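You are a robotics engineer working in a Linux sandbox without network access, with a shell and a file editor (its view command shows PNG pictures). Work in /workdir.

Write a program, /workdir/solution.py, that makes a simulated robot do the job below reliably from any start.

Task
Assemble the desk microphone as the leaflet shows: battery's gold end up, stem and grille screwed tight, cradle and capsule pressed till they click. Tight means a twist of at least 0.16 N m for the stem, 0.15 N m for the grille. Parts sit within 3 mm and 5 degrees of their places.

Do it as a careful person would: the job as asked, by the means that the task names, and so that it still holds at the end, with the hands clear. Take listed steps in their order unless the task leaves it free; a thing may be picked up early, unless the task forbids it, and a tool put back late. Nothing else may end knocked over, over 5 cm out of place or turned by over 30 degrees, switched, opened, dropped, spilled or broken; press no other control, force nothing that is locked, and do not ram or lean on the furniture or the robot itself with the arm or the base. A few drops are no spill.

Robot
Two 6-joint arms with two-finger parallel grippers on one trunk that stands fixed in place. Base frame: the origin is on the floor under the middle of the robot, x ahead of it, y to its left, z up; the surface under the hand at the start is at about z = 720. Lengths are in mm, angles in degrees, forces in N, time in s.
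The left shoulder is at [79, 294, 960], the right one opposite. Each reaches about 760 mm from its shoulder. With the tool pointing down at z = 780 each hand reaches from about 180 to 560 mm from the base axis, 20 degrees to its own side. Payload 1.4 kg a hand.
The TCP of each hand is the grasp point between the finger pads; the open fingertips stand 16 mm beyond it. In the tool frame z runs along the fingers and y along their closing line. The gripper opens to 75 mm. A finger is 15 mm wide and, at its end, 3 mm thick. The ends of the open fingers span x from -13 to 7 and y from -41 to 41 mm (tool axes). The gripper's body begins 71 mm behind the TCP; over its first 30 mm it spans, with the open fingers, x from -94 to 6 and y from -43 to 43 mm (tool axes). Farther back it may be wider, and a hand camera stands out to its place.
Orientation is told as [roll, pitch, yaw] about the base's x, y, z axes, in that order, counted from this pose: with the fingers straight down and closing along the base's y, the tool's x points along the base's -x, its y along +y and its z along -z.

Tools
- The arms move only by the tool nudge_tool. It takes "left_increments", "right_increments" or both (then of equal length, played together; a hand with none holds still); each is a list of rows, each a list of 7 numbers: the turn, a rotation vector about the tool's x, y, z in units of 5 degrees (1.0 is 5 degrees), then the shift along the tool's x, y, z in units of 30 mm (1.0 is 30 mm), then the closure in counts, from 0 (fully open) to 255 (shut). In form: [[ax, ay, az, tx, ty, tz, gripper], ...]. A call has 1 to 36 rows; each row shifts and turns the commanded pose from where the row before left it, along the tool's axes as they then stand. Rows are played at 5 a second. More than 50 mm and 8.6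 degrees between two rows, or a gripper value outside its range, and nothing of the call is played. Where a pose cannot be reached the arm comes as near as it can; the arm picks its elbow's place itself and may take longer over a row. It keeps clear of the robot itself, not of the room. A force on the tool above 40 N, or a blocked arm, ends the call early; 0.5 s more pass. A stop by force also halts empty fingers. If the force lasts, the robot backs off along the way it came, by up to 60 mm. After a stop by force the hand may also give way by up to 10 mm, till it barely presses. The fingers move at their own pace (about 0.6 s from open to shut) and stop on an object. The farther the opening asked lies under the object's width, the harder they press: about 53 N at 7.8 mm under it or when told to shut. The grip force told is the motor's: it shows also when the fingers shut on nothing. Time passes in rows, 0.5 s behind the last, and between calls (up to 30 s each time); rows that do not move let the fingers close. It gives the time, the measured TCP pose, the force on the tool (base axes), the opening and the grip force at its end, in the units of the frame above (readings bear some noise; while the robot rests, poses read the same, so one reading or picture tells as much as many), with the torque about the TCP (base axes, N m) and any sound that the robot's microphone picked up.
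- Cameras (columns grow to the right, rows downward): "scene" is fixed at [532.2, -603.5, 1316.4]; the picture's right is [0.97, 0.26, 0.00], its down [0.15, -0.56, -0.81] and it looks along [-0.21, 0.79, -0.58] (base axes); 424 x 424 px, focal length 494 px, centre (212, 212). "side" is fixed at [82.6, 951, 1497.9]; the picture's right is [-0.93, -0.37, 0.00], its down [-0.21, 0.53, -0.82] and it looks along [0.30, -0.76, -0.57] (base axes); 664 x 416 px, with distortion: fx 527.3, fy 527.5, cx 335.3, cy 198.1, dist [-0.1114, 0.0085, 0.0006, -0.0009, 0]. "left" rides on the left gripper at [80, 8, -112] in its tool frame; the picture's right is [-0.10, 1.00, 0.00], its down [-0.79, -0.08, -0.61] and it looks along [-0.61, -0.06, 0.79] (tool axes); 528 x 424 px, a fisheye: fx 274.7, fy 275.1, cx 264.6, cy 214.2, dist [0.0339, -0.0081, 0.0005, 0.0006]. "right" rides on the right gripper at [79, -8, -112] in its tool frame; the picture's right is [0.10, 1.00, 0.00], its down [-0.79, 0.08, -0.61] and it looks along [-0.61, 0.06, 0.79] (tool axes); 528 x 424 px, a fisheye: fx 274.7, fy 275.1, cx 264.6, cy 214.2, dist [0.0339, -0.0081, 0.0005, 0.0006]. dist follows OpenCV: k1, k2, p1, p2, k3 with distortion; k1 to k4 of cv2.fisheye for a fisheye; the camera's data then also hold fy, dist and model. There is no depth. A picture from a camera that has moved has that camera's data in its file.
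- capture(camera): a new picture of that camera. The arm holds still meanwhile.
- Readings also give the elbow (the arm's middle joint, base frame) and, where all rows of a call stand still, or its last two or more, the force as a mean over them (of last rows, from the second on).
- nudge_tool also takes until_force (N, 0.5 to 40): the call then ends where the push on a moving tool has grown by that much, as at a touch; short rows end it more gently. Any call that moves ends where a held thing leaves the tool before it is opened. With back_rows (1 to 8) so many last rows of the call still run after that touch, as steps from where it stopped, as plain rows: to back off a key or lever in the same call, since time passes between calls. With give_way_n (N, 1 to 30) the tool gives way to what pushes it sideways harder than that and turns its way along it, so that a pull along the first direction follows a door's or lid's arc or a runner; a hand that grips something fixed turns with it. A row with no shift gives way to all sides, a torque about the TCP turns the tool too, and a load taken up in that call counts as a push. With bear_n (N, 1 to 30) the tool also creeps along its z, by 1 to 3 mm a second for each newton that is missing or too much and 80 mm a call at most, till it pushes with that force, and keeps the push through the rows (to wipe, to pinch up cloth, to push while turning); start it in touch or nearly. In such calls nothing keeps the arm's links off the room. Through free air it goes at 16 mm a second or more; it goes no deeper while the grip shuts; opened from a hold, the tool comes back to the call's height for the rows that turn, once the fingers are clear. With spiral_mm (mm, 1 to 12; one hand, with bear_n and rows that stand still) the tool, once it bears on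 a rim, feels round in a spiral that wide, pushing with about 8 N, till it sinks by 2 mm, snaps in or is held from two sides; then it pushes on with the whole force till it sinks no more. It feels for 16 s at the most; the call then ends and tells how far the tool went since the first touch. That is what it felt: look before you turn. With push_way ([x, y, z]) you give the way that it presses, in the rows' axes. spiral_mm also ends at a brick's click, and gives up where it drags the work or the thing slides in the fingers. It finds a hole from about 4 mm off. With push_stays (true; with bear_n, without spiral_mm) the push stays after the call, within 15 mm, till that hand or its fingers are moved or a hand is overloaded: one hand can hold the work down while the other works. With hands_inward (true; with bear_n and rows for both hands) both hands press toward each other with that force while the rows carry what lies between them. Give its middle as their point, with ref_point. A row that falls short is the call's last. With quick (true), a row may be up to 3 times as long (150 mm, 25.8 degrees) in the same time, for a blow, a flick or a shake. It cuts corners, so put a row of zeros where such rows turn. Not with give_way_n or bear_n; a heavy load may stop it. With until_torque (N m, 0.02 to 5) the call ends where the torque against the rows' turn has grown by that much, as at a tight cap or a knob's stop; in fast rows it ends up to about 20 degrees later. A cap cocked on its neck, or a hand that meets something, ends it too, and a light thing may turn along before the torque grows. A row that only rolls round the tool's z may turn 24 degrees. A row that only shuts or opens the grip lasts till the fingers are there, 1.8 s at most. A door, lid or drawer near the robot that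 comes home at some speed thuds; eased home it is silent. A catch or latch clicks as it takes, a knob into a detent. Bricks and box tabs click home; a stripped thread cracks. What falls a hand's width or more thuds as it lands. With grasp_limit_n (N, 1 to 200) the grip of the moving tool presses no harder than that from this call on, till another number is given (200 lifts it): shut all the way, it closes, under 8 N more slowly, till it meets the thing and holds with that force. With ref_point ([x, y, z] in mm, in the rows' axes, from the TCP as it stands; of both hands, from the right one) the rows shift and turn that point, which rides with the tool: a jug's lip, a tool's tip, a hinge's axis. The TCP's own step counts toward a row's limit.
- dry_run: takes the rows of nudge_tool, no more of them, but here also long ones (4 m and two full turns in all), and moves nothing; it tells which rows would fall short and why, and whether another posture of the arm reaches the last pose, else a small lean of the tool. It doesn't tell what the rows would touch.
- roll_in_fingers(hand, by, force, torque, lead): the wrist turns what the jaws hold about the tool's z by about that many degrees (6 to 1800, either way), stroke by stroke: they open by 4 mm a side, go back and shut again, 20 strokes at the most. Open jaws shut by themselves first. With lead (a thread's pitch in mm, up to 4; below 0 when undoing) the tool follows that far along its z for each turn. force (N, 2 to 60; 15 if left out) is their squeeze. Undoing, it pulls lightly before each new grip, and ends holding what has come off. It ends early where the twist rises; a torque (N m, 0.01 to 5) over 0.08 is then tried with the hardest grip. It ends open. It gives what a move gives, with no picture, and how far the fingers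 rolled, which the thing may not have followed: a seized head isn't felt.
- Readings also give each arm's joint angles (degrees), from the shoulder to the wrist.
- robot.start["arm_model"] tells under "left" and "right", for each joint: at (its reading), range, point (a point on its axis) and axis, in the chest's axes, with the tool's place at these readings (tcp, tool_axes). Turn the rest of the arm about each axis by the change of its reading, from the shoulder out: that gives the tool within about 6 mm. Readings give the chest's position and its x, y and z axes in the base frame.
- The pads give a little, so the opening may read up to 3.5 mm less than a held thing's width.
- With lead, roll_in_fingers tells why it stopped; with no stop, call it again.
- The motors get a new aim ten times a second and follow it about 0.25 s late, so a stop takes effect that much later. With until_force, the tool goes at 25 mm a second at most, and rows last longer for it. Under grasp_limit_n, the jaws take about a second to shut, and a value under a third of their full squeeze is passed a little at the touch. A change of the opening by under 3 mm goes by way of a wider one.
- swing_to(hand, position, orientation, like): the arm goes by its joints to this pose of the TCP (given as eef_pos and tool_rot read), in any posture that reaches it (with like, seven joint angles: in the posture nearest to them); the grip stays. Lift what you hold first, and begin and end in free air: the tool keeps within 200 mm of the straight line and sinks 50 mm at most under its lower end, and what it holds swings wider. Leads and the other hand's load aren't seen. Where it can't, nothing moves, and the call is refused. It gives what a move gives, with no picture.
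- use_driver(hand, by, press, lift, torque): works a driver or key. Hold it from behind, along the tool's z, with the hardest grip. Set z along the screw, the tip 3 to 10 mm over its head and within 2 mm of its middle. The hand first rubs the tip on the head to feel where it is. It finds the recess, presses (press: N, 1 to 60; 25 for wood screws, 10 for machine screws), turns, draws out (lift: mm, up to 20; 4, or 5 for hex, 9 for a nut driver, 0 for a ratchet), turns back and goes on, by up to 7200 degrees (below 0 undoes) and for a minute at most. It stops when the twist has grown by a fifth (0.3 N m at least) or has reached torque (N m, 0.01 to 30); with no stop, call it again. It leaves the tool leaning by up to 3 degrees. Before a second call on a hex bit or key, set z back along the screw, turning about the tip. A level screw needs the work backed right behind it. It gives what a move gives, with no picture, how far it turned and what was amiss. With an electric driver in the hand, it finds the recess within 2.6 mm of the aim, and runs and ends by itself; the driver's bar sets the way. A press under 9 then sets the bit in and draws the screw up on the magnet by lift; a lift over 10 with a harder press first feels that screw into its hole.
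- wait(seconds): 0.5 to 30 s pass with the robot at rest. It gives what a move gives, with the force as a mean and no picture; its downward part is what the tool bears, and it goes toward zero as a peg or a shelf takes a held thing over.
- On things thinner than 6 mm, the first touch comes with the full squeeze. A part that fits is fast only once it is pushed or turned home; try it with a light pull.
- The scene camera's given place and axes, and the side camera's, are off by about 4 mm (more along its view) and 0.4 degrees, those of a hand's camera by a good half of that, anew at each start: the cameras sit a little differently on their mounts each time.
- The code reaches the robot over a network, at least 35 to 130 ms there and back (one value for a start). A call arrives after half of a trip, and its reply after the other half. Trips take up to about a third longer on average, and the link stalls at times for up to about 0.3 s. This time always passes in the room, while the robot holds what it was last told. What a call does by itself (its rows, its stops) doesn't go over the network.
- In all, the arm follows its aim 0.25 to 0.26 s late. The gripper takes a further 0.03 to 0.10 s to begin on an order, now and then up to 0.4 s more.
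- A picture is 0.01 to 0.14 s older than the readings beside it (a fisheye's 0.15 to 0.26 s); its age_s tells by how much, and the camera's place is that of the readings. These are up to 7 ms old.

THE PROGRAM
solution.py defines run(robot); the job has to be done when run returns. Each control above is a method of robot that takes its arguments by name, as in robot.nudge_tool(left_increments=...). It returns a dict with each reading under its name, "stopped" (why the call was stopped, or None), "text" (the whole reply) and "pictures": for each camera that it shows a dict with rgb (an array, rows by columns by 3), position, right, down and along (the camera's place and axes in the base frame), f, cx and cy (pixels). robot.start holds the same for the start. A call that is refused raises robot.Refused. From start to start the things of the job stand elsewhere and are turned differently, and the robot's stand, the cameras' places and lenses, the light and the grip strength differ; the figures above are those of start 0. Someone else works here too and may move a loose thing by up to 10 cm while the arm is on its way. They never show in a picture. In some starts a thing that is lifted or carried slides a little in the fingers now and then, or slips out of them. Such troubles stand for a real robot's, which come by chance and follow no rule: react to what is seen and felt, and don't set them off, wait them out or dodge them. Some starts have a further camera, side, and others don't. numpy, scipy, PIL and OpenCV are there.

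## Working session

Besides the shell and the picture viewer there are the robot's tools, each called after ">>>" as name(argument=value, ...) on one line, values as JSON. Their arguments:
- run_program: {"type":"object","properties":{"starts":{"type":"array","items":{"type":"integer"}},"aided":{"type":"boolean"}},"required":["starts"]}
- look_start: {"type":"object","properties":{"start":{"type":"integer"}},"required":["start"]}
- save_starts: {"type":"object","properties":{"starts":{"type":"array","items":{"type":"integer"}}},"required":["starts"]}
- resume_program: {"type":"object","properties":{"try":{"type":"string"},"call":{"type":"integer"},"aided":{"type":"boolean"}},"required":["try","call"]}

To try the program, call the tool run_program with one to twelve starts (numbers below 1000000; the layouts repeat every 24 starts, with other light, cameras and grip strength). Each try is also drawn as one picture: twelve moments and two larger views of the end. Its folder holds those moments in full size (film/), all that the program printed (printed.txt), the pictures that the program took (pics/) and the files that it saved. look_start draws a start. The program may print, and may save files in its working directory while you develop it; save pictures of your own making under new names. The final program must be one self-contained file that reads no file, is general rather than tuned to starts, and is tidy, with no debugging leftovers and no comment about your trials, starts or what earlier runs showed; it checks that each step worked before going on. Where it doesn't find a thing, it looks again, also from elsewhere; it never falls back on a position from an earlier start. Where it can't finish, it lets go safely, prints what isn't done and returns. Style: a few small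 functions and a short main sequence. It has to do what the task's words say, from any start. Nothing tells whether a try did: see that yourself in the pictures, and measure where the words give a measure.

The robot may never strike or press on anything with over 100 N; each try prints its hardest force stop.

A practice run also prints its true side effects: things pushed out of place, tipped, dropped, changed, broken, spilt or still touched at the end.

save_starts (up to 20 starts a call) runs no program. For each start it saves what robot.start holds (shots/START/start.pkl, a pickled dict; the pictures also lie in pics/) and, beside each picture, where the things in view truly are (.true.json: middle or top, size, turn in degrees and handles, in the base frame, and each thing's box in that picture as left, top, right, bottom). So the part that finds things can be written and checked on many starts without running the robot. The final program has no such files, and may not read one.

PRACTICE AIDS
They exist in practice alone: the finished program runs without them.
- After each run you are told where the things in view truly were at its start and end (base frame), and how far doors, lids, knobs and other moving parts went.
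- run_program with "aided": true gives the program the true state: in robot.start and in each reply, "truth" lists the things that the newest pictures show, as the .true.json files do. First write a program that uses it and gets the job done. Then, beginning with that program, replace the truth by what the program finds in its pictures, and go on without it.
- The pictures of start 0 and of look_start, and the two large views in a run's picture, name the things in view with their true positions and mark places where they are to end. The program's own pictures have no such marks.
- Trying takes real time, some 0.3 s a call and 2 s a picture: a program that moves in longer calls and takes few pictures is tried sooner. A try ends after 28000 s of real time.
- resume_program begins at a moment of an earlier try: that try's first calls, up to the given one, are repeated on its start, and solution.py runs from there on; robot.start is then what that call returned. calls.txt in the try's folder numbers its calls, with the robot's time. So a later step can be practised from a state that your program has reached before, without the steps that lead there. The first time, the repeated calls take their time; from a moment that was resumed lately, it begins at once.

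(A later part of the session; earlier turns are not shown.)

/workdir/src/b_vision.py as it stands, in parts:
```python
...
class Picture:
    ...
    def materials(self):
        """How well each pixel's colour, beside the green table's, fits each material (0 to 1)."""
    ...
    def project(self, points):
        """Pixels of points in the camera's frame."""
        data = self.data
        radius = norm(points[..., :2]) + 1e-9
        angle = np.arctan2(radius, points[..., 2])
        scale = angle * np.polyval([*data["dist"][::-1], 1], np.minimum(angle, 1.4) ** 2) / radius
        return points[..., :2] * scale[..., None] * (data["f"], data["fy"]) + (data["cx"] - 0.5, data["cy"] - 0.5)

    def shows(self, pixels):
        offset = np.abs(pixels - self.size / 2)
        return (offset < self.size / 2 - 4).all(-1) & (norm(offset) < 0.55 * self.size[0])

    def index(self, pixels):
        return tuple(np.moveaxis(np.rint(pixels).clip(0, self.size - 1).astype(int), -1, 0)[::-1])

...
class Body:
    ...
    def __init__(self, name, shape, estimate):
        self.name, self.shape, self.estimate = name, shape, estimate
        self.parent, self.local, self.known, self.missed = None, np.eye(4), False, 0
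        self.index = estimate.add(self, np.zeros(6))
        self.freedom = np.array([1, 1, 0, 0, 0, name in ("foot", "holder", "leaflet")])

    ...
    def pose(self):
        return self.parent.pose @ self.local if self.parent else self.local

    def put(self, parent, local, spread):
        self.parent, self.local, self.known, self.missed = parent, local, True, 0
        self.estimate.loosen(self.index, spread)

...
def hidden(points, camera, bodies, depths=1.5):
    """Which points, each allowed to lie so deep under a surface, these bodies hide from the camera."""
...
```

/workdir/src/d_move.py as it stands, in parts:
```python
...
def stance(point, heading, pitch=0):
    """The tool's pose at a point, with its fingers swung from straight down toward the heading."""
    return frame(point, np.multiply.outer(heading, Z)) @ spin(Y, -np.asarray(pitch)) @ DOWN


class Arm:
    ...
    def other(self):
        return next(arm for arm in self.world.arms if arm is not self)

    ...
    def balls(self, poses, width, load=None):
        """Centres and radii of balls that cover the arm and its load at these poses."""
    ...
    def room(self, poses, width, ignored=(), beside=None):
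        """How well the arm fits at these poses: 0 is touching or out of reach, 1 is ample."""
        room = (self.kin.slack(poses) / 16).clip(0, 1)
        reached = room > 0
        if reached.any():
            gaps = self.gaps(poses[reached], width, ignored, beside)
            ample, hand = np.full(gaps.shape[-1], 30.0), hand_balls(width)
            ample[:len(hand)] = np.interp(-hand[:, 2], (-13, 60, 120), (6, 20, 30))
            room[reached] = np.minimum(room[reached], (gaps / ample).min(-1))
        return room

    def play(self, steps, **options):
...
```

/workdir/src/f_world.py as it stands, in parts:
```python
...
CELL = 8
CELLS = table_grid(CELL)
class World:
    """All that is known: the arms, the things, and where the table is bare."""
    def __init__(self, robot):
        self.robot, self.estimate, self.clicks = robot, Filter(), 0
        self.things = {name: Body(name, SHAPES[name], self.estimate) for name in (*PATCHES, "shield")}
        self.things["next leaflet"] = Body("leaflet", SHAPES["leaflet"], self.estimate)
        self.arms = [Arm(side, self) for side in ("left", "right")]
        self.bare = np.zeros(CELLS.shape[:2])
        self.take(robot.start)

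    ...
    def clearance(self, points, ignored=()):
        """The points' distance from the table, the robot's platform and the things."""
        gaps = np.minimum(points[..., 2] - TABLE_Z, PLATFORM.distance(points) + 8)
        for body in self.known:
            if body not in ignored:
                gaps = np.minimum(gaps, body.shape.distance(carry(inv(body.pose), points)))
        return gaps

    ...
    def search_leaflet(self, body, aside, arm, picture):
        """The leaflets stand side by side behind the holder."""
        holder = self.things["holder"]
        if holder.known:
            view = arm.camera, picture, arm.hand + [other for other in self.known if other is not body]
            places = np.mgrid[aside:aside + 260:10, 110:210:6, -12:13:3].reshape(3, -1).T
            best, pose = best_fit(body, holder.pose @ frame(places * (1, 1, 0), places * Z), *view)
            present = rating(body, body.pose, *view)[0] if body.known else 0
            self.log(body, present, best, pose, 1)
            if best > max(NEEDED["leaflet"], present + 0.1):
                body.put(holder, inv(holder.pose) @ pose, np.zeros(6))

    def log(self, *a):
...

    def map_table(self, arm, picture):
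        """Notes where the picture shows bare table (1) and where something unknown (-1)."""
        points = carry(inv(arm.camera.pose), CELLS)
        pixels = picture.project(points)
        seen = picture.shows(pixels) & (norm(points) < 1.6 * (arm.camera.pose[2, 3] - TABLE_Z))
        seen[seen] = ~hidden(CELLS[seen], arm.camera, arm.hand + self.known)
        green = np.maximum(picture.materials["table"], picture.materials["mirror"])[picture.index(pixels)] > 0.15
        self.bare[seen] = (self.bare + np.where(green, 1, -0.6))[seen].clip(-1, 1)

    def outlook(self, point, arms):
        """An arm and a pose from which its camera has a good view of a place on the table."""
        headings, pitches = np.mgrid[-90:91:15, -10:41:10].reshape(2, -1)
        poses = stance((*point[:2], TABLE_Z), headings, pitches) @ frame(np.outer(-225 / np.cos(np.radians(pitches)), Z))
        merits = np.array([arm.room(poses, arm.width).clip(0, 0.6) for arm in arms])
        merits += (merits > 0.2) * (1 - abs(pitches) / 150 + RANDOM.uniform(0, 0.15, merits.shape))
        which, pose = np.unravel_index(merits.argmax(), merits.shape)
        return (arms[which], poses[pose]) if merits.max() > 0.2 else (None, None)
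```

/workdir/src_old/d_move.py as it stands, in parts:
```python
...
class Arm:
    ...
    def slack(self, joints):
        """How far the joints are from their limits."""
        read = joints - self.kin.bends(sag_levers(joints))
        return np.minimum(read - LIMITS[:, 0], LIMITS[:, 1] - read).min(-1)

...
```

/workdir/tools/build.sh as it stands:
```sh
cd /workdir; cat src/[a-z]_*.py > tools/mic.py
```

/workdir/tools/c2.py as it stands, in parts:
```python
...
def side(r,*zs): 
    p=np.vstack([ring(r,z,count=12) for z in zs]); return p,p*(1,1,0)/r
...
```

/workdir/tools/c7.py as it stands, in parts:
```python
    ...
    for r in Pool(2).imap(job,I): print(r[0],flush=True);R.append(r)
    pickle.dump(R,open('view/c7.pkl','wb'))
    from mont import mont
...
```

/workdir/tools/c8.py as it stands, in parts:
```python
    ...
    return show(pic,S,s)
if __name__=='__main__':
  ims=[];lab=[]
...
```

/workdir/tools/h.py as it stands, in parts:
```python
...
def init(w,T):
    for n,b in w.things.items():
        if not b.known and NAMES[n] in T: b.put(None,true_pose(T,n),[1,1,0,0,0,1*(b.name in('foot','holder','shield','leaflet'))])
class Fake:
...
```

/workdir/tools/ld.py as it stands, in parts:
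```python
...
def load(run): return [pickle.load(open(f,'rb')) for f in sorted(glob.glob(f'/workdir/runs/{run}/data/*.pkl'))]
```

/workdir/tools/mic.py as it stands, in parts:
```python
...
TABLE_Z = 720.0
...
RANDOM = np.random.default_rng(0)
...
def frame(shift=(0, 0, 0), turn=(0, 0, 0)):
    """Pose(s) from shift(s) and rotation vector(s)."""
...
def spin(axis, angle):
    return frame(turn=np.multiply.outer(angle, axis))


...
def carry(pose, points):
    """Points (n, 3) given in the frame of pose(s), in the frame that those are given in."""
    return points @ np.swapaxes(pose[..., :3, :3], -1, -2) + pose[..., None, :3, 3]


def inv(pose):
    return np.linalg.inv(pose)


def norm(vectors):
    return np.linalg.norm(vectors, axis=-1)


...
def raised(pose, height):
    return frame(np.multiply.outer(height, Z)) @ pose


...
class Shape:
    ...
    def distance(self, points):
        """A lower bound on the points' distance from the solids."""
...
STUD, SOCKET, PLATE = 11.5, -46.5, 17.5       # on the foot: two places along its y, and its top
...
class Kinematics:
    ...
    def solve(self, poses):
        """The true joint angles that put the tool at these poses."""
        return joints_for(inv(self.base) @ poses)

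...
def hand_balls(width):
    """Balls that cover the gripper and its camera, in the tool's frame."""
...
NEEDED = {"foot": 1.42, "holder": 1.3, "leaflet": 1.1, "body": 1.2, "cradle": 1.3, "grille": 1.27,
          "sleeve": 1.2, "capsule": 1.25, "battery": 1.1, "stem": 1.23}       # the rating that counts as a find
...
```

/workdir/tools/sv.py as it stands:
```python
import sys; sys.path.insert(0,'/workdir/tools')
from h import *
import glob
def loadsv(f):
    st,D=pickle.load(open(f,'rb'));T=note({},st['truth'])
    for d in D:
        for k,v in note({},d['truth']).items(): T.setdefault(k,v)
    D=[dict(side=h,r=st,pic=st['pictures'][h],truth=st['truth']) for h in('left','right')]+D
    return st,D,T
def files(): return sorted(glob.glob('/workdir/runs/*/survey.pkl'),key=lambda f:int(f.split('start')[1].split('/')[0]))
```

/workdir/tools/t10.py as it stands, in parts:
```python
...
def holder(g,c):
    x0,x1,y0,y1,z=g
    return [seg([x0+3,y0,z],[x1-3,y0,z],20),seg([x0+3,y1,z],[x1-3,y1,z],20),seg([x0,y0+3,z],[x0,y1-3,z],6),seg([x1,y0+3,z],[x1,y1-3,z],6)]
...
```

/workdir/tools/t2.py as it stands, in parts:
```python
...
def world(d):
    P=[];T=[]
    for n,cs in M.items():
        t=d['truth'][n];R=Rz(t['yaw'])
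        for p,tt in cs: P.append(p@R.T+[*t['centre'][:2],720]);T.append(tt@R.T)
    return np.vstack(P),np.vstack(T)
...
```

```bash
cd /workdir; python3 - <<'E'
s=open('src/f_world.py').read()
s=s.replace('''            if best > max(NEEDED["leaflet"], present + 0.1):
                body.put(holder, inv(holder.pose) @ pose, np.zeros(6))
''','''            if best > max(NEEDED["leaflet"], present + 0.1, min(body.rated, 1.45)):
                body.put(holder, inv(holder.pose) @ pose, np.zeros(6))
                body.rated = best
''')
a=s.index("    def map_table(")
s=s[:a]+'''    def map_table(self, arm, picture):
        """Notes where the picture shows bare table (up to 1) and where something else (down to -1)."""
        points = carry(inv(arm.camera.pose), CELLS)
        pixels = picture.project(points)
        seen = picture.shows(pixels) & (norm(points) < 1.6 * (arm.camera.pose[2, 3] - TABLE_Z))
        seen[seen] = ~hidden(CELLS[seen], arm.camera, arm.hand + self.known)
        green = np.maximum(picture.materials["table"], picture.materials["mirror"])[picture.index(pixels)] > 0.15
        self.bare[seen] = (self.bare + np.where(green, 1, -0.6))[seen].clip(-1, 1)
        self.bare[self.clearance(CELLS + 25 * Z) < 14] = 0
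        self.from_clutter = CELL * distance_transform_edt(cv2.blur(self.bare, (2, 2)) > -0.5)

    def clutter_gaps(self, points):
        """The points' distance from what lies on the table unknown, taken as 30 mm high."""
        cells = np.rint((points - CELLS[0, 0])[..., :2] / CELL).clip(0, np.array(self.bare.shape) - 1).astype(int)
        return np.hypot(self.from_clutter[cells[..., 0], cells[..., 1]], (points[..., 2] - TABLE_Z - 30).clip(0))

    def bare_spots(self, count):
        """Some roomy places on the table, where both arms reach well."""
        free = CELL * distance_transform_edt(self.bare > 0)
        free = np.minimum(free, self.clearance(CELLS + 100 * Z, rise=100))
        merits = (free.clip(0, 70) - 0.1 * norm(CELLS - (400, 0, TABLE_Z)) + RANDOM.uniform(0, 10, free.shape))[free > 35]
        return CELLS[free > 35][np.argsort(-merits)[:count * 5:5]]

    def outlook(self, point):
        """An arm and a pose from which its camera has a good view of a place on the table."""
        options = []
        for arm in self.arms:
            turns, pitches = np.mgrid[-60:61:15, -10:51:10].reshape(2, -1)
            radial = np.degrees(np.arctan2(*(point - arm.kin.mount)[1::-1]))
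            poses = stance(point, radial / 2 + turns, pitches) @ frame(np.outer(-215 - abs(pitches), Z))
            room = arm.room(poses, arm.width, beside=(arm.other.rest, 75)).clip(0, 0.6)
            merits = room - abs(pitches - 15) / 150 - abs(turns) / 300 + RANDOM.uniform(0, 0.2, len(room))
            options += [(merit, arm, pose) for merit, pose in zip(merits[room > 0.3], poses[room > 0.3])]
        return max(options, key=lambda option: option[0], default=(0, None, None))[1:]
'''
s=s.replace("        self.bare = np.zeros(CELLS.shape[:2])\n","        self.bare, self.from_clutter = np.zeros(CELLS.shape[:2]), np.full(CELLS.shape[:2], 100.0)\n")
s=s.replace("        free = np.minimum(free, self.clearance(CELLS + 100 * Z, rise=100))\n","        free = np.minimum(free, self.clearance(CELLS + 70 * Z))\n")
open('src/f_world.py','w').write(s)
s=open('src/b_vision.py').read()
s=s.replace("        self.parent, self.local, self.known, self.missed = None, np.eye(4), False, 0\n","        self.parent, self.local, self.known, self.missed, self.rated = None, np.eye(4), False, 0, 0\n")
open('src/b_vision.py','w').write(s)
s=open('src/d_move.py').read()
s=s.replace('''            room[reached] = np.minimum(room[reached], (gaps / ample).min(-1))
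        return room
''','''            centres, radii = self.balls(poses[reached], width)
            tidy = np.interp((self.world.clutter_gaps(centres) - radii).min(-1), (0, 12), (0.5, 1))
            room[reached] = np.minimum(room[reached], (gaps / ample).min(-1)) * tidy
        return room
''')
open('src/d_move.py','w').write(s)
E
cat > src/g_plan.py <<'E'


# ------------------------------------------------------------------------------- planning

# A part's width between the pads, the height at which it is held and the squeeze (N); what it goes
# onto; and the heights of its underside as it meets that, as it is let go, and at the end.
Part = namedtuple("Part", "width grip squeeze mate entry rest seat")
PARTS = {
    "stem": Part(26, 21, 45, "foot", 30, 24.4, 18),
    "cradle": Part(53.4, 25, 200, "stem", 66, 54, 54),
    "body": Part(41.8, 42, 200, "cradle", 95, 71, 71),
    "battery": Part(13.8, 39, 45, "body", 142, 114, 105),
    "capsule": Part(25.8, 19, 200, "body", 156, 136, 136),
    "sleeve": Part(34.8, 17, 15, "capsule", 174, 142, 142),
    "grille": Part(44, 28, 45, "body", 174, 136.5, 133),
    "shield": Part(7.6, 150, 200, "foot", 17.5, 4, 4),
}
HOVER = 45                                    # how far back from a grip the hand comes and goes
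Grip = namedtuple("Grip", "local width cost")  # the tool's pose in a part's frame


def grip_at(height, pitch, heading=0, lead=8):
    """A grip on a part's axis, which crosses the fingers so far beyond the TCP."""
    return stance(height * Z, heading, pitch) @ frame(-lead * Z)


def grips_of(name):
    """The ways to hold a part, and the turns about its axis that make no difference."""
    part, pitches = PARTS[name], np.array([-35, -25, -12, 0, 10, 20, 30, 40, 50, 57])
    grips = [Grip(grip_at(part.grip + rise, pitch), part.width, abs(pitch - 5) / 150 + rise / 40)
             for pitch in pitches for rise in ((0, 6) if pitch > 45 and name != "battery" else (0,))]
    if name != "shield":
        return grips, spin(Z, np.arange(0, 360, 10))
    grips += [Grip(frame(146 * Z) @ spin(Y, roll) @ grip_at(0, pitch, 90, 4), 60, 0.1 + np.hypot(pitch, roll) / 150)
              for pitch in pitches for roll in (-30, -15, 0, 15, 30)]
    return grips, spin(Z, [0, 180])


def seat_of(world, name, height):
    """A part's pose at a height over its place, upright on the axis of what it goes onto."""
    foot, mate = world.things["foot"], world.things[PARTS[name].mate]
    if mate is foot:
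        return foot.pose @ frame((0, SOCKET if name == "shield" else STUD, height))
    top = (inv(foot.pose) @ mate.pose @ frame(mate.shape.height * Z))[:2, 3]
    return foot.pose @ frame((*top, height))


def best_pose(arm, body, poses, grip, lift, beside=None):
    """Which of the body's poses leaves the arm most room to come, grip and lift, and that room."""
    tool = poses @ grip.local
    ways = np.array([tool, tool @ frame(-HOVER * Z), raised(tool, lift)])
    room = arm.room(ways, min(grip.width + 16, 75), [body], beside or (arm.other.rest, 75)).min(0)
    merits = room + (0.1 * (np.roll(room, 1) + np.roll(room, -1)) if len(room) > 2 else 0)
    merits = merits + 0.0005 * arm.kin.slack(tool).clip(0, 60) - 0.0005 * abs(arm.kin.solve(tool)[:, 5])
    return merits.argmax(), room[merits.argmax()]


def plan_carry(world, body, seats, lift):
    """The arm and grip with most room both at the body and at one of the seats, and that room."""
    (grips, turns), options = grips_of(body.name), []
    for arm, grip in itertools.product(world.arms, sorted(grips, key=lambda grip: grip.cost)):
        if options and max(option[0] for option in options) > 1 - grip.cost:
            continue
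        turn, room = best_pose(arm, body, body.pose @ turns, grip, 30)
        if room > 0 and len(seats):
            room = min(room, best_pose(arm, body, (seats[:, None] @ turns).reshape(-1, 4, 4), grip, lift)[1])
        options.append((room * (1 - grip.cost), room, arm, grip._replace(local=turns[turn] @ grip.local)))
    return max(options, key=lambda option: option[0])[1:]


def plan_strokes(world, body, arms, height, beside=None):
    """The arm, and its grips from the first to the last, for the best strokes round the body."""
    options, headings = [], np.arange(200, -201, -5)
    axis = frame(body.pose[:3, 3])
    for arm, pitch in itertools.product(arms, (0, 10, 20, 30, 40, 50)):
        tools = axis @ grip_at(height, pitch, headings)
        room = arm.room(tools, PARTS[body.name].width + 14, [body], beside or (arm.other.rest, 75))
        for first in np.flatnonzero(room > 0.15):
            least = np.minimum.accumulate(room[first:first + 35])
            merits = least.clip(0, 0.6) * np.sqrt(np.arange(len(least))) * (least > 0.15) * (1 - pitch / 80)
            options.append((merits.max(), arm, pitch, headings[first], headings[first + merits.argmax()], least[merits.argmax()]))
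    return max(options, key=lambda option: option[0], default=(0,) * 6)


def plan_steadying(world, body, grille):
    """An arm and a low grip on the body that leave the other arm room to turn the grille."""
    options, headings = [], np.arange(-100, 101, 10)
    for arm, pitch in itertools.product(world.arms, (72,)):
        for heading in headings:
            grip = Grip(grip_at(33, pitch, heading, 11), PARTS["body"].width, 0)
            room = best_pose(arm, body, frame(body.pose[None, :3, 3]), grip, 0)[1]
            if room > 0.1:
                strokes = plan_strokes(world, grille, [arm.other], 33, (frame(body.pose[:3, 3]) @ grip.local, grip.width))
                options.append((min(room, 0.6) * strokes[0], arm, grip, heading, room, strokes))
    return max(options, key=lambda option: option[0], default=(0,) * 6)
E
sh tools/build.sh
cat > tools/p1.py <<'E'
import sys; sys.path.insert(0,'/workdir/tools')
from sv import *
from multiprocessing import Pool
C=pickle.load(open('view/c7.pkl','rb'))
def desc(w,b,arm,grip):
    p=b.pose@grip.local; z=p[:3,2]; return '%s p%.0f'%(arm.side[0].upper(),np.degrees(np.arccos(-z[2].clip(-1,1))))+(' w60' if grip.width==60 else '')
def job(i):
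    st,D,T=loadsv(files()[i]);w=World(Fake(st));init(w,T);P=w.things
    if not P['next leaflet'].known: P['next leaflet'].put(None,P['holder'].pose@frame([-419,169,0]),[0]*6)
    w.bare=C[i][1].copy();w.bare[w.clearance(CELLS+25*Z)<14]=0;w.from_clutter=CELL*distance_transform_edt(cv2.blur(w.bare,(2,2))>-.5)
    s='%2d'%i;t0=time.time()
    for n,part in PARTS.items():
        b=P[n];room,arm,grip=plan_carry(w,b,seat_of(w,n,part.rest)[None],part.entry-part.rest+15)
        s+=' |%s %.2f %s'%(n[:3],room,desc(w,b,arm,grip))
        if room<.25:
            room,arm,grip=plan_carry(w,b,np.zeros((0,4,4)),0);s+=' (pick %.2f %s)'%(room,desc(w,b,arm,grip))
        b.put(P['foot'],inv(P['foot'].pose)@seat_of(w,n,part.seat),[0]*6)
        if n in('stem','grille'):
            r=plan_strokes(w,b,w.arms,part.grip+2);s+=' S[%s p%d %d %.2f]'%(r[1].side[0] if r[1] else '-',r[2],r[3]-r[4],r[5])
        if n=='grille':
            h=plan_steadying(w,P['body'],b)
            if h[0]: r=h[5];s+=' H[%s h%d %.2f; p%d %d..%d %.2f]'%(h[1].side[0],h[3],h[4],r[2],r[3],r[4],r[5])
            else: s+=' H[NONE]'
    return s+' %.0fs'%(time.time()-t0)
if __name__=='__main__':
    for r in Pool(2).imap(job,list(map(int,sys.argv[1:])) or range(24)): print(r,flush=True)
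E
time OMP_NUM_THREADS=1 OPENBLAS_NUM_THREADS=1 python3 tools/p1.py
```

```text
 0 |ste 0.84 R p0 S[l p0 170 0.81] |cra 1.00 L p0 |bod 1.00 L p12 |bat 0.24 L p57 (pick 0.24 L p57) |cap 1.00 R p10 |sle 1.00 L p20 |gri 1.00 R p25 S[l p0 170 0.81] H[l h-100 0.61; p40 100..60 0.70] |shi 1.00 L p20 w60 3s
 1 |ste 1.00 L p20 S[l p20 80 0.88] |cra 1.00 L p20 |bod 1.00 L p20 |bat 0.48 L p20 |cap 0.88 L p30 |sle 0.00 L p0 (pick 0.00 L p0) |gri 0.74 L p50 S[l p30 130 0.61] H[r h100 0.55; p30 -70..-90 0.53] |shi 1.00 L p20 3s
 2 |ste 0.15 L p25 (pick 0.15 L p25) S[r p20 150 0.77] |cra 1.00 L p20 |bod 1.00 R p20 |bat 0.45 L p50 |cap 0.98 R p30 |sle 1.00 R p40 |gri 1.00 R p30 S[l p30 125 0.78] H[r h90 0.63; p40 -70..-90 0.70] |shi 0.98 L p20 w60 3s
 3 |ste 0.72 L p30 S[l p0 170 0.67] |cra 1.00 L p0 |bod 0.72 L p0 |bat 0.58 L p0 |cap 0.93 L p12 |sle 0.31 L p25 |gri 1.00 L p0 S[l p0 170 0.67] H[l h-80 0.55; p40 120..80 0.70] |shi 1.00 L p25 3s
 4 |ste 0.83 R p0 S[l p0 170 0.72] |cra 1.00 L p0 |bod 1.00 R p0 |bat 0.60 R p0 |cap 1.00 R p0 |sle 0.95 R p0 |gri 1.00 R p30 S[r p0 170 0.76] H[l h-100 0.61; p40 100..60 0.70] |shi 0.95 L p10 3s
 5 |ste 1.00 L p0 S[r p10 170 0.64] |cra 1.00 L p25 |bod 1.00 R p0 |bat 0.60 L p0 |cap 0.68 L p12 |sle 1.00 R p0 |gri 1.00 R p25 S[l p10 170 0.68] H[r h80 0.68; p30 -90..-110 0.53] |shi 0.99 R p20 3s
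 6 |ste 0.99 L p0 S[l p20 145 0.68] |cra 0.97 L p0 |bod 1.00 R p30 |bat 0.46 L p30 |cap 0.99 L p20 |sle 0.00 L p0 (pick 0.00 L p0) |gri 1.00 L p20 S[l p20 150 0.71] H[r h80 0.69; p30 -90..-110 0.53] |shi 1.00 L p30 w60 3s
 7 |ste 1.00 L p0 S[l p0 170 0.87] |cra 1.00 L p0 |bod 1.00 R p0 |bat 0.60 R p0 |cap 0.99 R p40 |sle 1.00 R p12 |gri 1.00 R p20 S[r p0 170 0.81] H[l h-90 0.65; p40 110..70 0.70] |shi 1.00 R p30 4s
 8 |ste 0.55 L p12 S[l p0 90 0.68] |cra 0.96 L p0 |bod 1.00 L p20 |bat 0.48 L p20 |cap 0.05 L p50 (pick 0.05 L p50) |sle 0.76 R p40 |gri 1.00 L p40 S[l p10 140 0.59] H[r h100 0.55; p0 90..80 0.48] |shi 1.00 L p20 3s
 9 |ste 0.86 L p40 S[r p20 150 0.61] |cra 1.00 L p20 |bod 1.00 R p20 |bat 0.17 L p35 (pick 0.17 L p35) |cap 0.93 R p10 |sle 1.00 R p10 |gri 0.97 R p10 S[r p10 170 0.69] H[l h20 0.71; p0 45..-5 0.21] |shi 0.88 L p30 4s
10 |ste 1.00 L p20 S[l p20 125 0.62] |cra 1.00 L p20 |bod 1.00 L p30 |bat 0.46 L p30 |cap 0.86 L p30 |sle 0.99 L p30 |gri 1.00 R p40 S[l p30 125 0.85] H[r h90 0.67; p30 -80..-90 0.53] |shi 1.00 L p20 w60 3s
11 |ste 1.00 L p0 S[l p10 170 0.77] |cra 0.32 L p30 |bod 1.00 R p20 |bat 0.48 L p20 |cap 0.89 R p40 |sle 1.00 R p20 |gri 1.00 R p20 S[l p20 155 0.62] H[r h90 0.55; p40 -70..-110 0.70] |shi 1.00 L p25 w60 5s
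12 |ste 0.93 L p30 S[l p30 90 0.50] |cra 0.75 L p40 |bod 1.00 L p30 |bat 0.52 L p0 |cap 0.99 L p20 |sle 1.00 L p20 |gri 1.00 L p40 S[l p10 140 0.59] H[r h90 0.72; p30 -80..-95 0.49] |shi 0.94 L p42 w60 3s
13 |ste 1.00 L p0 S[r p0 170 0.68] |cra 0.23 L p10 (pick 0.23 L p10) |bod 1.00 R p0 |bat 0.41 L p12 |cap 1.00 R p0 |sle 0.67 R p12 |gri 0.88 R p40 S[r p0 170 0.68] H[l h-90 0.69; p40 110..70 0.70] |shi 1.00 L p25 w60 6s
14 |ste 0.87 R p25 S[l p0 170 0.53] |cra 1.00 L p0 |bod 1.00 R p12 |bat 0.60 L p0 |cap 0.98 R p0 |sle 0.97 R p12 |gri 0.58 L p0 S[l p0 170 0.91] H[l h-100 0.67; p40 100..60 0.70] |shi 0.99 L p10 5s
15 |ste 1.00 L p40 S[l p20 150 0.63] |cra 1.00 L p20 |bod 1.00 R p30 |bat 0.48 L p20 |cap 0.99 L p20 |sle 1.00 L p30 |gri 1.00 L p20 S[l p20 125 0.60] H[r h80 0.70; p30 -90..-100 0.53] |shi 1.00 L p20 w60 3s
16 |ste 1.00 R p0 S[r p0 170 0.77] |cra 1.00 R p20 |bod 0.89 R p0 |bat 0.47 L p40 |cap 0.65 R p40 |sle 1.00 R p0 |gri 1.00 R p0 S[r p0 170 0.77] H[l h-100 0.58; p40 100..60 0.70] |shi 1.00 R p50 3s
17 |ste 0.47 L p12 S[l p30 85 0.62] |cra 0.96 L p25 |bod 1.00 L p30 |bat 0.46 L p30 |cap 0.99 L p40 |sle 1.00 L p30 |gri 1.00 L p30 S[l p30 125 0.80] H[r h90 0.49; p40 -70..-90 0.59] |shi 1.00 L p33 w60 3s
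18 |ste 0.18 L p50 (pick 0.18 L p50) S[r p10 170 0.64] |cra 1.00 R p20 |bod 1.00 R p0 |bat 0.60 R p0 |cap 1.00 R p10 |sle 0.93 R p12 |gri 0.94 R p10 S[r p10 170 0.64] H[l h20 0.59; p0 40..0 0.41] |shi 0.95 L p10 5s
19 |ste 1.00 L p30 S[r p10 80 0.86] |cra 1.00 L p30 |bod 1.00 R p30 |bat 0.46 L p30 |cap 0.95 R p20 |sle 1.00 R p20 |gri 1.00 R p40 S[r p10 155 0.52] H[l h-10 0.55; p0 -25..-40 0.18] |shi 1.00 L p30 3s
20 |ste 0.67 L p40 S[l p10 170 0.72] |cra 1.00 L p0 |bod 1.00 L p20 |bat 0.60 L p0 |cap 0.98 R p40 |sle 1.00 L p20 |gri 1.00 L p40 S[l p0 170 0.69] H[r h-10 0.44; p0 10..-30 0.52] |shi 1.00 L p20 w60 4s
21 |ste 1.00 L p10 S[r p10 170 0.66] |cra 1.00 L p20 |bod 0.99 R p40 |bat 0.60 R p0 |cap 0.75 R p12 |sle 0.97 R p0 |gri 1.00 R p20 S[r p0 170 0.62] H[l h10 0.49; p0 30..-10 0.50] |shi 1.00 L p20 3s
22 |ste 1.00 R p0 S[r p20 170 0.62] |cra 1.00 R p0 |bod 1.00 R p0 |bat 0.00 L p0 (pick 0.00 L p0) |cap 1.00 R p10 |sle 1.00 R p10 |gri 1.00 R p30 S[r p10 170 0.67] H[l h10 0.69; p0 35..-15 0.29] |shi 1.00 R p20 w60 3s
23 |ste 1.00 L p10 S[l p0 135 0.61] |cra 0.96 L p0 |bod 1.00 R p10 |bat 0.60 L p0 |cap 0.47 L p12 |sle 1.00 L p10 |gri 1.00 R p10 S[l p0 170 0.87] H[l h-70 0.56; p40 130..90 0.70] |shi 0.97 L p20 4s
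real	0m43.894s
user	1m23.896s
sys	0m0.556s
```

```bash
cd /workdir; cat > tools/p2.py <<'E'
import sys; sys.path.insert(0,'/workdir/tools')
from sv import *
def world(i,upto):
    st,D,T=loadsv(files()[i]);w=World(Fake(st));init(w,T);P=w.things
    if not P['next leaflet'].known: P['next leaflet'].put(None,P['holder'].pose@frame([-419,169,0]),[0]*6)
    for n,part in PARTS.items():
        if n==upto: break
        P[n].put(P['foot'],inv(P['foot'].pose)@seat_of(w,n,part.seat),[0]*6)
    return w
def why(w,arm,pose,width,b):
    c,r=arm.balls(pose,width);o={}
    for k,t in w.things.items():
        if t.known and t is not b: o[k]=(t.shape.distance(carry(inv(t.pose),c))-r)
    o['table']=c[:,2]-720-r;o['plat']=PLATFORM.distance(c)+8-r
    hb=hand_balls(width);ample=np.full(len(r),30.);ample[:len(hb)]=np.interp(-hb[:,2],(-13,60,120),(6,20,30))
    L=sorted(((v/ample).min(),k,v[(v/ample).argmin()],(v/ample).argmin()) for k,v in o.items())[:2]
    return ' '.join('%s %.0fmm@%s'%(k,g,hb[j,:3].round().astype(int) if j<len(hb) else 'link') for _,k,g,j in L)+' slack %.0f'%arm.kin.slack(pose)
if __name__=='__main__':
  for arg in sys.argv[1:]:
    i,n=arg.split(':');w=world(int(i),n);b=w.things[n];part=PARTS[n];H=inv(w.things['holder'].pose)
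    print(arg,'at',b.pose[:2,3],'holder frame',(H@b.pose)[:2,3],'leaflet frame',(inv(w.things['leaflet'].pose)@b.pose)[:2,3],{k:(t.pose-b.pose)[:2,3] for k,t in w.things.items() if t is not b and norm((t.pose-b.pose)[:2,3])<110 and t.parent is None})
    R=[]
    for arm in w.arms:
        for pitch in(-60,-50,-42,-35,-25,-12,0,10,20,30,40,45,50,54,57,61,65):
            for rise in(0,6):
                hs=np.arange(0,360,5.);tool=b.pose@grip_at(part.grip+rise,pitch,hs)
                r=arm.room(np.array([tool,tool@frame(-20*Z)]),part.width+11,[b],(arm.other.rest,75)).min(0)
                r[arm.kin.slack(tool)<0]=-9;k=r.argmax();R.append((r[k],arm,pitch,rise,hs[k],tool[k]))
    for r,arm,p,rise,h,t in sorted(R,key=lambda x:-x[0])[:4]:
        print('   %.2f %s p%d +%d h%.0f'%(r,arm.side,p,rise,np.degrees(np.arctan2(-t[0,1],t[1,1]))),why(w,arm,t,part.width+11,b),'| hover %.2f lift %.2f'%tuple(arm.room(np.array([t@frame(-45*Z),raised(t,30)]),part.width+11,[b],(arm.other.rest,75))))
E
python3 tools/p2.py 1:sleeve 6:sleeve 22:battery 8:capsule 2:stem 9:battery 18:stem 0:battery 13:cradle 3:sleeve 11:cradle
```

```text
1:sleeve at [730. -31.] holder frame [379.   43.8] leaflet frame [ 248.2 -123.7] {'grille': array([-99., -39.])}
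   -0.65 right p61 +6 h20 table -19mm@[  92    0 -122] grille -2mm@[  47    0 -122] slack 17 | hover 0.08 lift 0.17
   -0.85 right p61 +0 h15 table -25mm@[  92    0 -122] grille -2mm@[  35    0 -122] slack 14 | hover -0.12 lift 0.15
   -1.01 right p65 +6 h5 table -30mm@[  92    0 -122] grille 5mm@[-11 -27 -85] slack 18 | hover -0.38 lift -0.01
   -1.21 right p65 +0 h0 table -36mm@[  92    0 -122] grille -1mm@[-11 -27 -85] slack 7 | hover -0.58 lift -0.21
6:sleeve at [556. 192.] holder frame [-1. 56.] leaflet frame [-138.8 -107.2] {'holder': array([-56.,  -1.]), 'shield': array([-56.,  -1.])}
   0.50 left p-35 +6 h93 holder 10mm@[-69  32 -58] leaflet 13mm@[-55 -32 -58] slack 28 | hover 0.05 lift 0.73
   0.26 left p-25 +0 h108 shield 8mm@[ -2  32 -58] holder 5mm@[-18  26  -6] slack 8 | hover 0.37 lift -0.16
   0.25 left p-35 +0 h88 leaflet 5mm@[-55 -32 -58] holder 8mm@[-69  32 -58] slack 32 | hover -0.03 lift 0.43
   0.24 left p-25 +6 h108 shield 8mm@[ -2  32 -58] leaflet 17mm@link slack 8 | hover 0.17 lift -0.22
22:battery at [535. -64.] holder frame [55. 35.] leaflet frame [ -26. -117.] {'foot': array([-77., -76.]), 'holder': array([-35.,  55.]), 'shield': array([-35.,  55.])}
   0.19 right p10 +6 h-7 leaflet 4mm@[-82  22 -58] shield 9mm@[-11  27 -85] slack 10 | hover 0.07 lift 0.00
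   0.14 right p10 +0 h-2 leaflet 5mm@link shield 7mm@[-11  27 -85] slack 11 | hover -0.04 lift 0.00
   0.09 right p50 +6 h93 body 2mm@[-11  27 -85] leaflet 4mm@link slack 39 | hover 0.15 lift 0.20
   0.08 right p0 +6 h-87 shield 2mm@[  92    0 -122] body 2mm@[-77 -27 -85] slack 9 | hover 0.57 lift 0.40
8:capsule at [680.  28.] holder frame [301.9  50.2] leaflet frame [ 171.1 -117.4] {'grille': array([-62., -46.]), 'sleeve': array([ -6., -98.])}
   0.09 left p50 +6 h-49 leaflet 4mm@link table 13mm@[  92    0 -122] slack 16 | hover 0.05 lift 0.13
   0.09 left p50 +0 h-49 leaflet 4mm@link table 7mm@[  92    0 -122] slack 15 | hover 0.05 lift 0.13
   0.07 right p54 +6 h11 table 2mm@[  92    0 -122] foot 7mm@[  92    0 -122] slack 8 | hover 0.49 lift 0.67
   0.07 left p54 +6 h-54 table 2mm@[  92    0 -122] leaflet 6mm@link slack 22 | hover 0.33 lift 0.20
2:stem at [621. 105.] holder frame [36. 71.] leaflet frame [-95. -98.] {'holder': array([-71.,  36.]), 'shield': array([-71.,  36.])}
   0.28 left p-25 +0 h-141 shield 17mm@[-11 -27 -85] foot 16mm@[-82 -28 -58] slack 4 | hover 0.36 lift -0.00
   0.28 left p-25 +6 h-141 shield 13mm@[-11 -27 -85] leaflet 31mm@link slack 4 | hover 0.34 lift -0.00
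   0.25 left p45 +0 h-76 shield 8mm@link leaflet 13mm@link slack 28 | hover 0.13 lift 0.29
   0.22 left p50 +0 h-76 table 9mm@[  92    0 -122] shield 10mm@[-33 -27 -85] slack 35 | hover 0.11 lift 0.23
9:battery at [478.  51.] holder frame [-10.  28.] leaflet frame [-181. -139.] {'holder': array([-28., -10.]), 'shield': array([-28., -10.])}
   0.45 left p-42 +6 h68 shield 14mm@[  92    0 -122] next leaflet 14mm@link slack 29 | hover 0.07 lift 0.74
   0.35 left p-42 +0 h68 shield 11mm@[  92    0 -122] next leaflet 13mm@link slack 30 | hover 0.07 lift 0.69
   0.31 left p-35 +6 h93 shield 9mm@[  92    0 -122] next leaflet 44mm@link slack 6 | hover 0.57 lift 0.37
   0.29 left p-25 +6 h93 shield 9mm@[  92    0 -122] leaflet 29mm@link slack 5 | hover 0.46 lift -0.06
18:stem at [413.  81.] holder frame [ 10. -37.] leaflet frame [-121. -206.] {'holder': array([37., 10.]), 'cradle': array([-44.,  72.]), 'battery': array([-40., -33.]), 'shield': array([37., 10.])}
   0.45 left p50 +6 h-20 shield 9mm@[-82  28 -58] table 15mm@[  92    0 -122] slack 36 | hover 1.00 lift 0.45
   0.45 right p50 +6 h-20 shield 9mm@[-82  28 -58] table 15mm@[  92    0 -122] slack 39 | hover 1.00 lift 0.45
   0.30 right p50 +0 h-25 table 9mm@[  92    0 -122] shield 7mm@[-82  28 -58] slack 38 | hover 1.00 lift 0.34
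   0.30 left p50 +0 h-25 table 9mm@[  92    0 -122] shield 7mm@[-82  28 -58] slack 36 | hover 1.00 lift 0.34
0:battery at [473. 147.] holder frame [ -6. -27.] leaflet frame [-121. -181.] {'holder': array([27., -6.]), 'shield': array([27., -6.])}
   0.73 right p54 +6 h-1 table 22mm@[  92    0 -122] shield 15mm@[-82  22 -58] slack 45 | hover 1.00 lift 0.77
   0.73 left p54 +6 h-1 table 22mm@[  92    0 -122] shield 15mm@[-82  22 -58] slack 41 | hover 1.00 lift 0.77
   0.53 left p54 +0 h-11 table 16mm@[  92    0 -122] shield 11mm@[-82  22 -58] slack 39 | hover 1.00 lift 0.57
   0.53 right p54 +0 h-11 table 16mm@[  92    0 -122] shield 11mm@[-82  22 -58] slack 25 | hover 1.00 lift 0.57
13:cradle at [571. 216.] holder frame [-125.  121.] leaflet frame [-272.  -26.] {}
   0.51 left p50 +6 h-24 leaflet 10mm@[-82 -41 -58] table 19mm@[  92    0 -122] slack 63 | hover 1.00 lift 0.51
   0.44 left p50 +0 h-24 table 13mm@[  92    0 -122] leaflet 10mm@[-82 -41 -58] slack 62 | hover 1.00 lift 0.51
   0.41 left p45 +0 h-34 leaflet 8mm@[-82 -41 -58] next leaflet 15mm@link slack 67 | hover 0.16 lift 0.41
   0.41 left p45 +6 h-34 leaflet 8mm@[-82 -41 -58] next leaflet 15mm@link slack 67 | hover 0.16 lift 0.44
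3:sleeve at [450. 266.] holder frame [-25.  50.] leaflet frame [-186. -123.] {'holder': array([-50., -25.]), 'shield': array([-50., -25.])}
   0.59 left p-12 +6 h91 shield 17mm@[-11  27 -85] leaflet 22mm@link slack 34 | hover 0.55 lift 0.45
   0.58 left p-12 +0 h86 holder 4mm@[ 3 25  8] shield 18mm@[  92    0 -122] slack 39 | hover 0.76 lift 0.59
   0.50 left p-25 +6 h106 holder 3mm@[-9 25  8] next leaflet 27mm@link slack 23 | hover 0.40 lift 0.72
   0.28 left p-25 +0 h86 holder 4mm@[-13  25   2] next leaflet 18mm@link slack 45 | hover -0.12 lift 0.60
11:cradle at [599.  55.] holder frame [86. 49.] leaflet frame [ -45. -120.] {'holder': array([-49.,  86.]), 'shield': array([-49.,  86.])}
   0.64 right p50 +6 h78 table 19mm@[  92    0 -122] leaflet 20mm@link slack 14 | hover 0.01 lift 0.67
   0.59 left p30 +0 h3 leaflet 18mm@link stem 20mm@[  92    0 -122] slack 31 | hover 0.38 lift 0.49
   0.56 left p30 +6 h3 leaflet 18mm@link shield 22mm@link slack 31 | hover 0.33 lift 0.49
   0.53 right p40 +6 h43 body 16mm@[  92    0 -122] stem 22mm@[  92    0 -122] slack 27 | hover 0.80 lift 0.90
```

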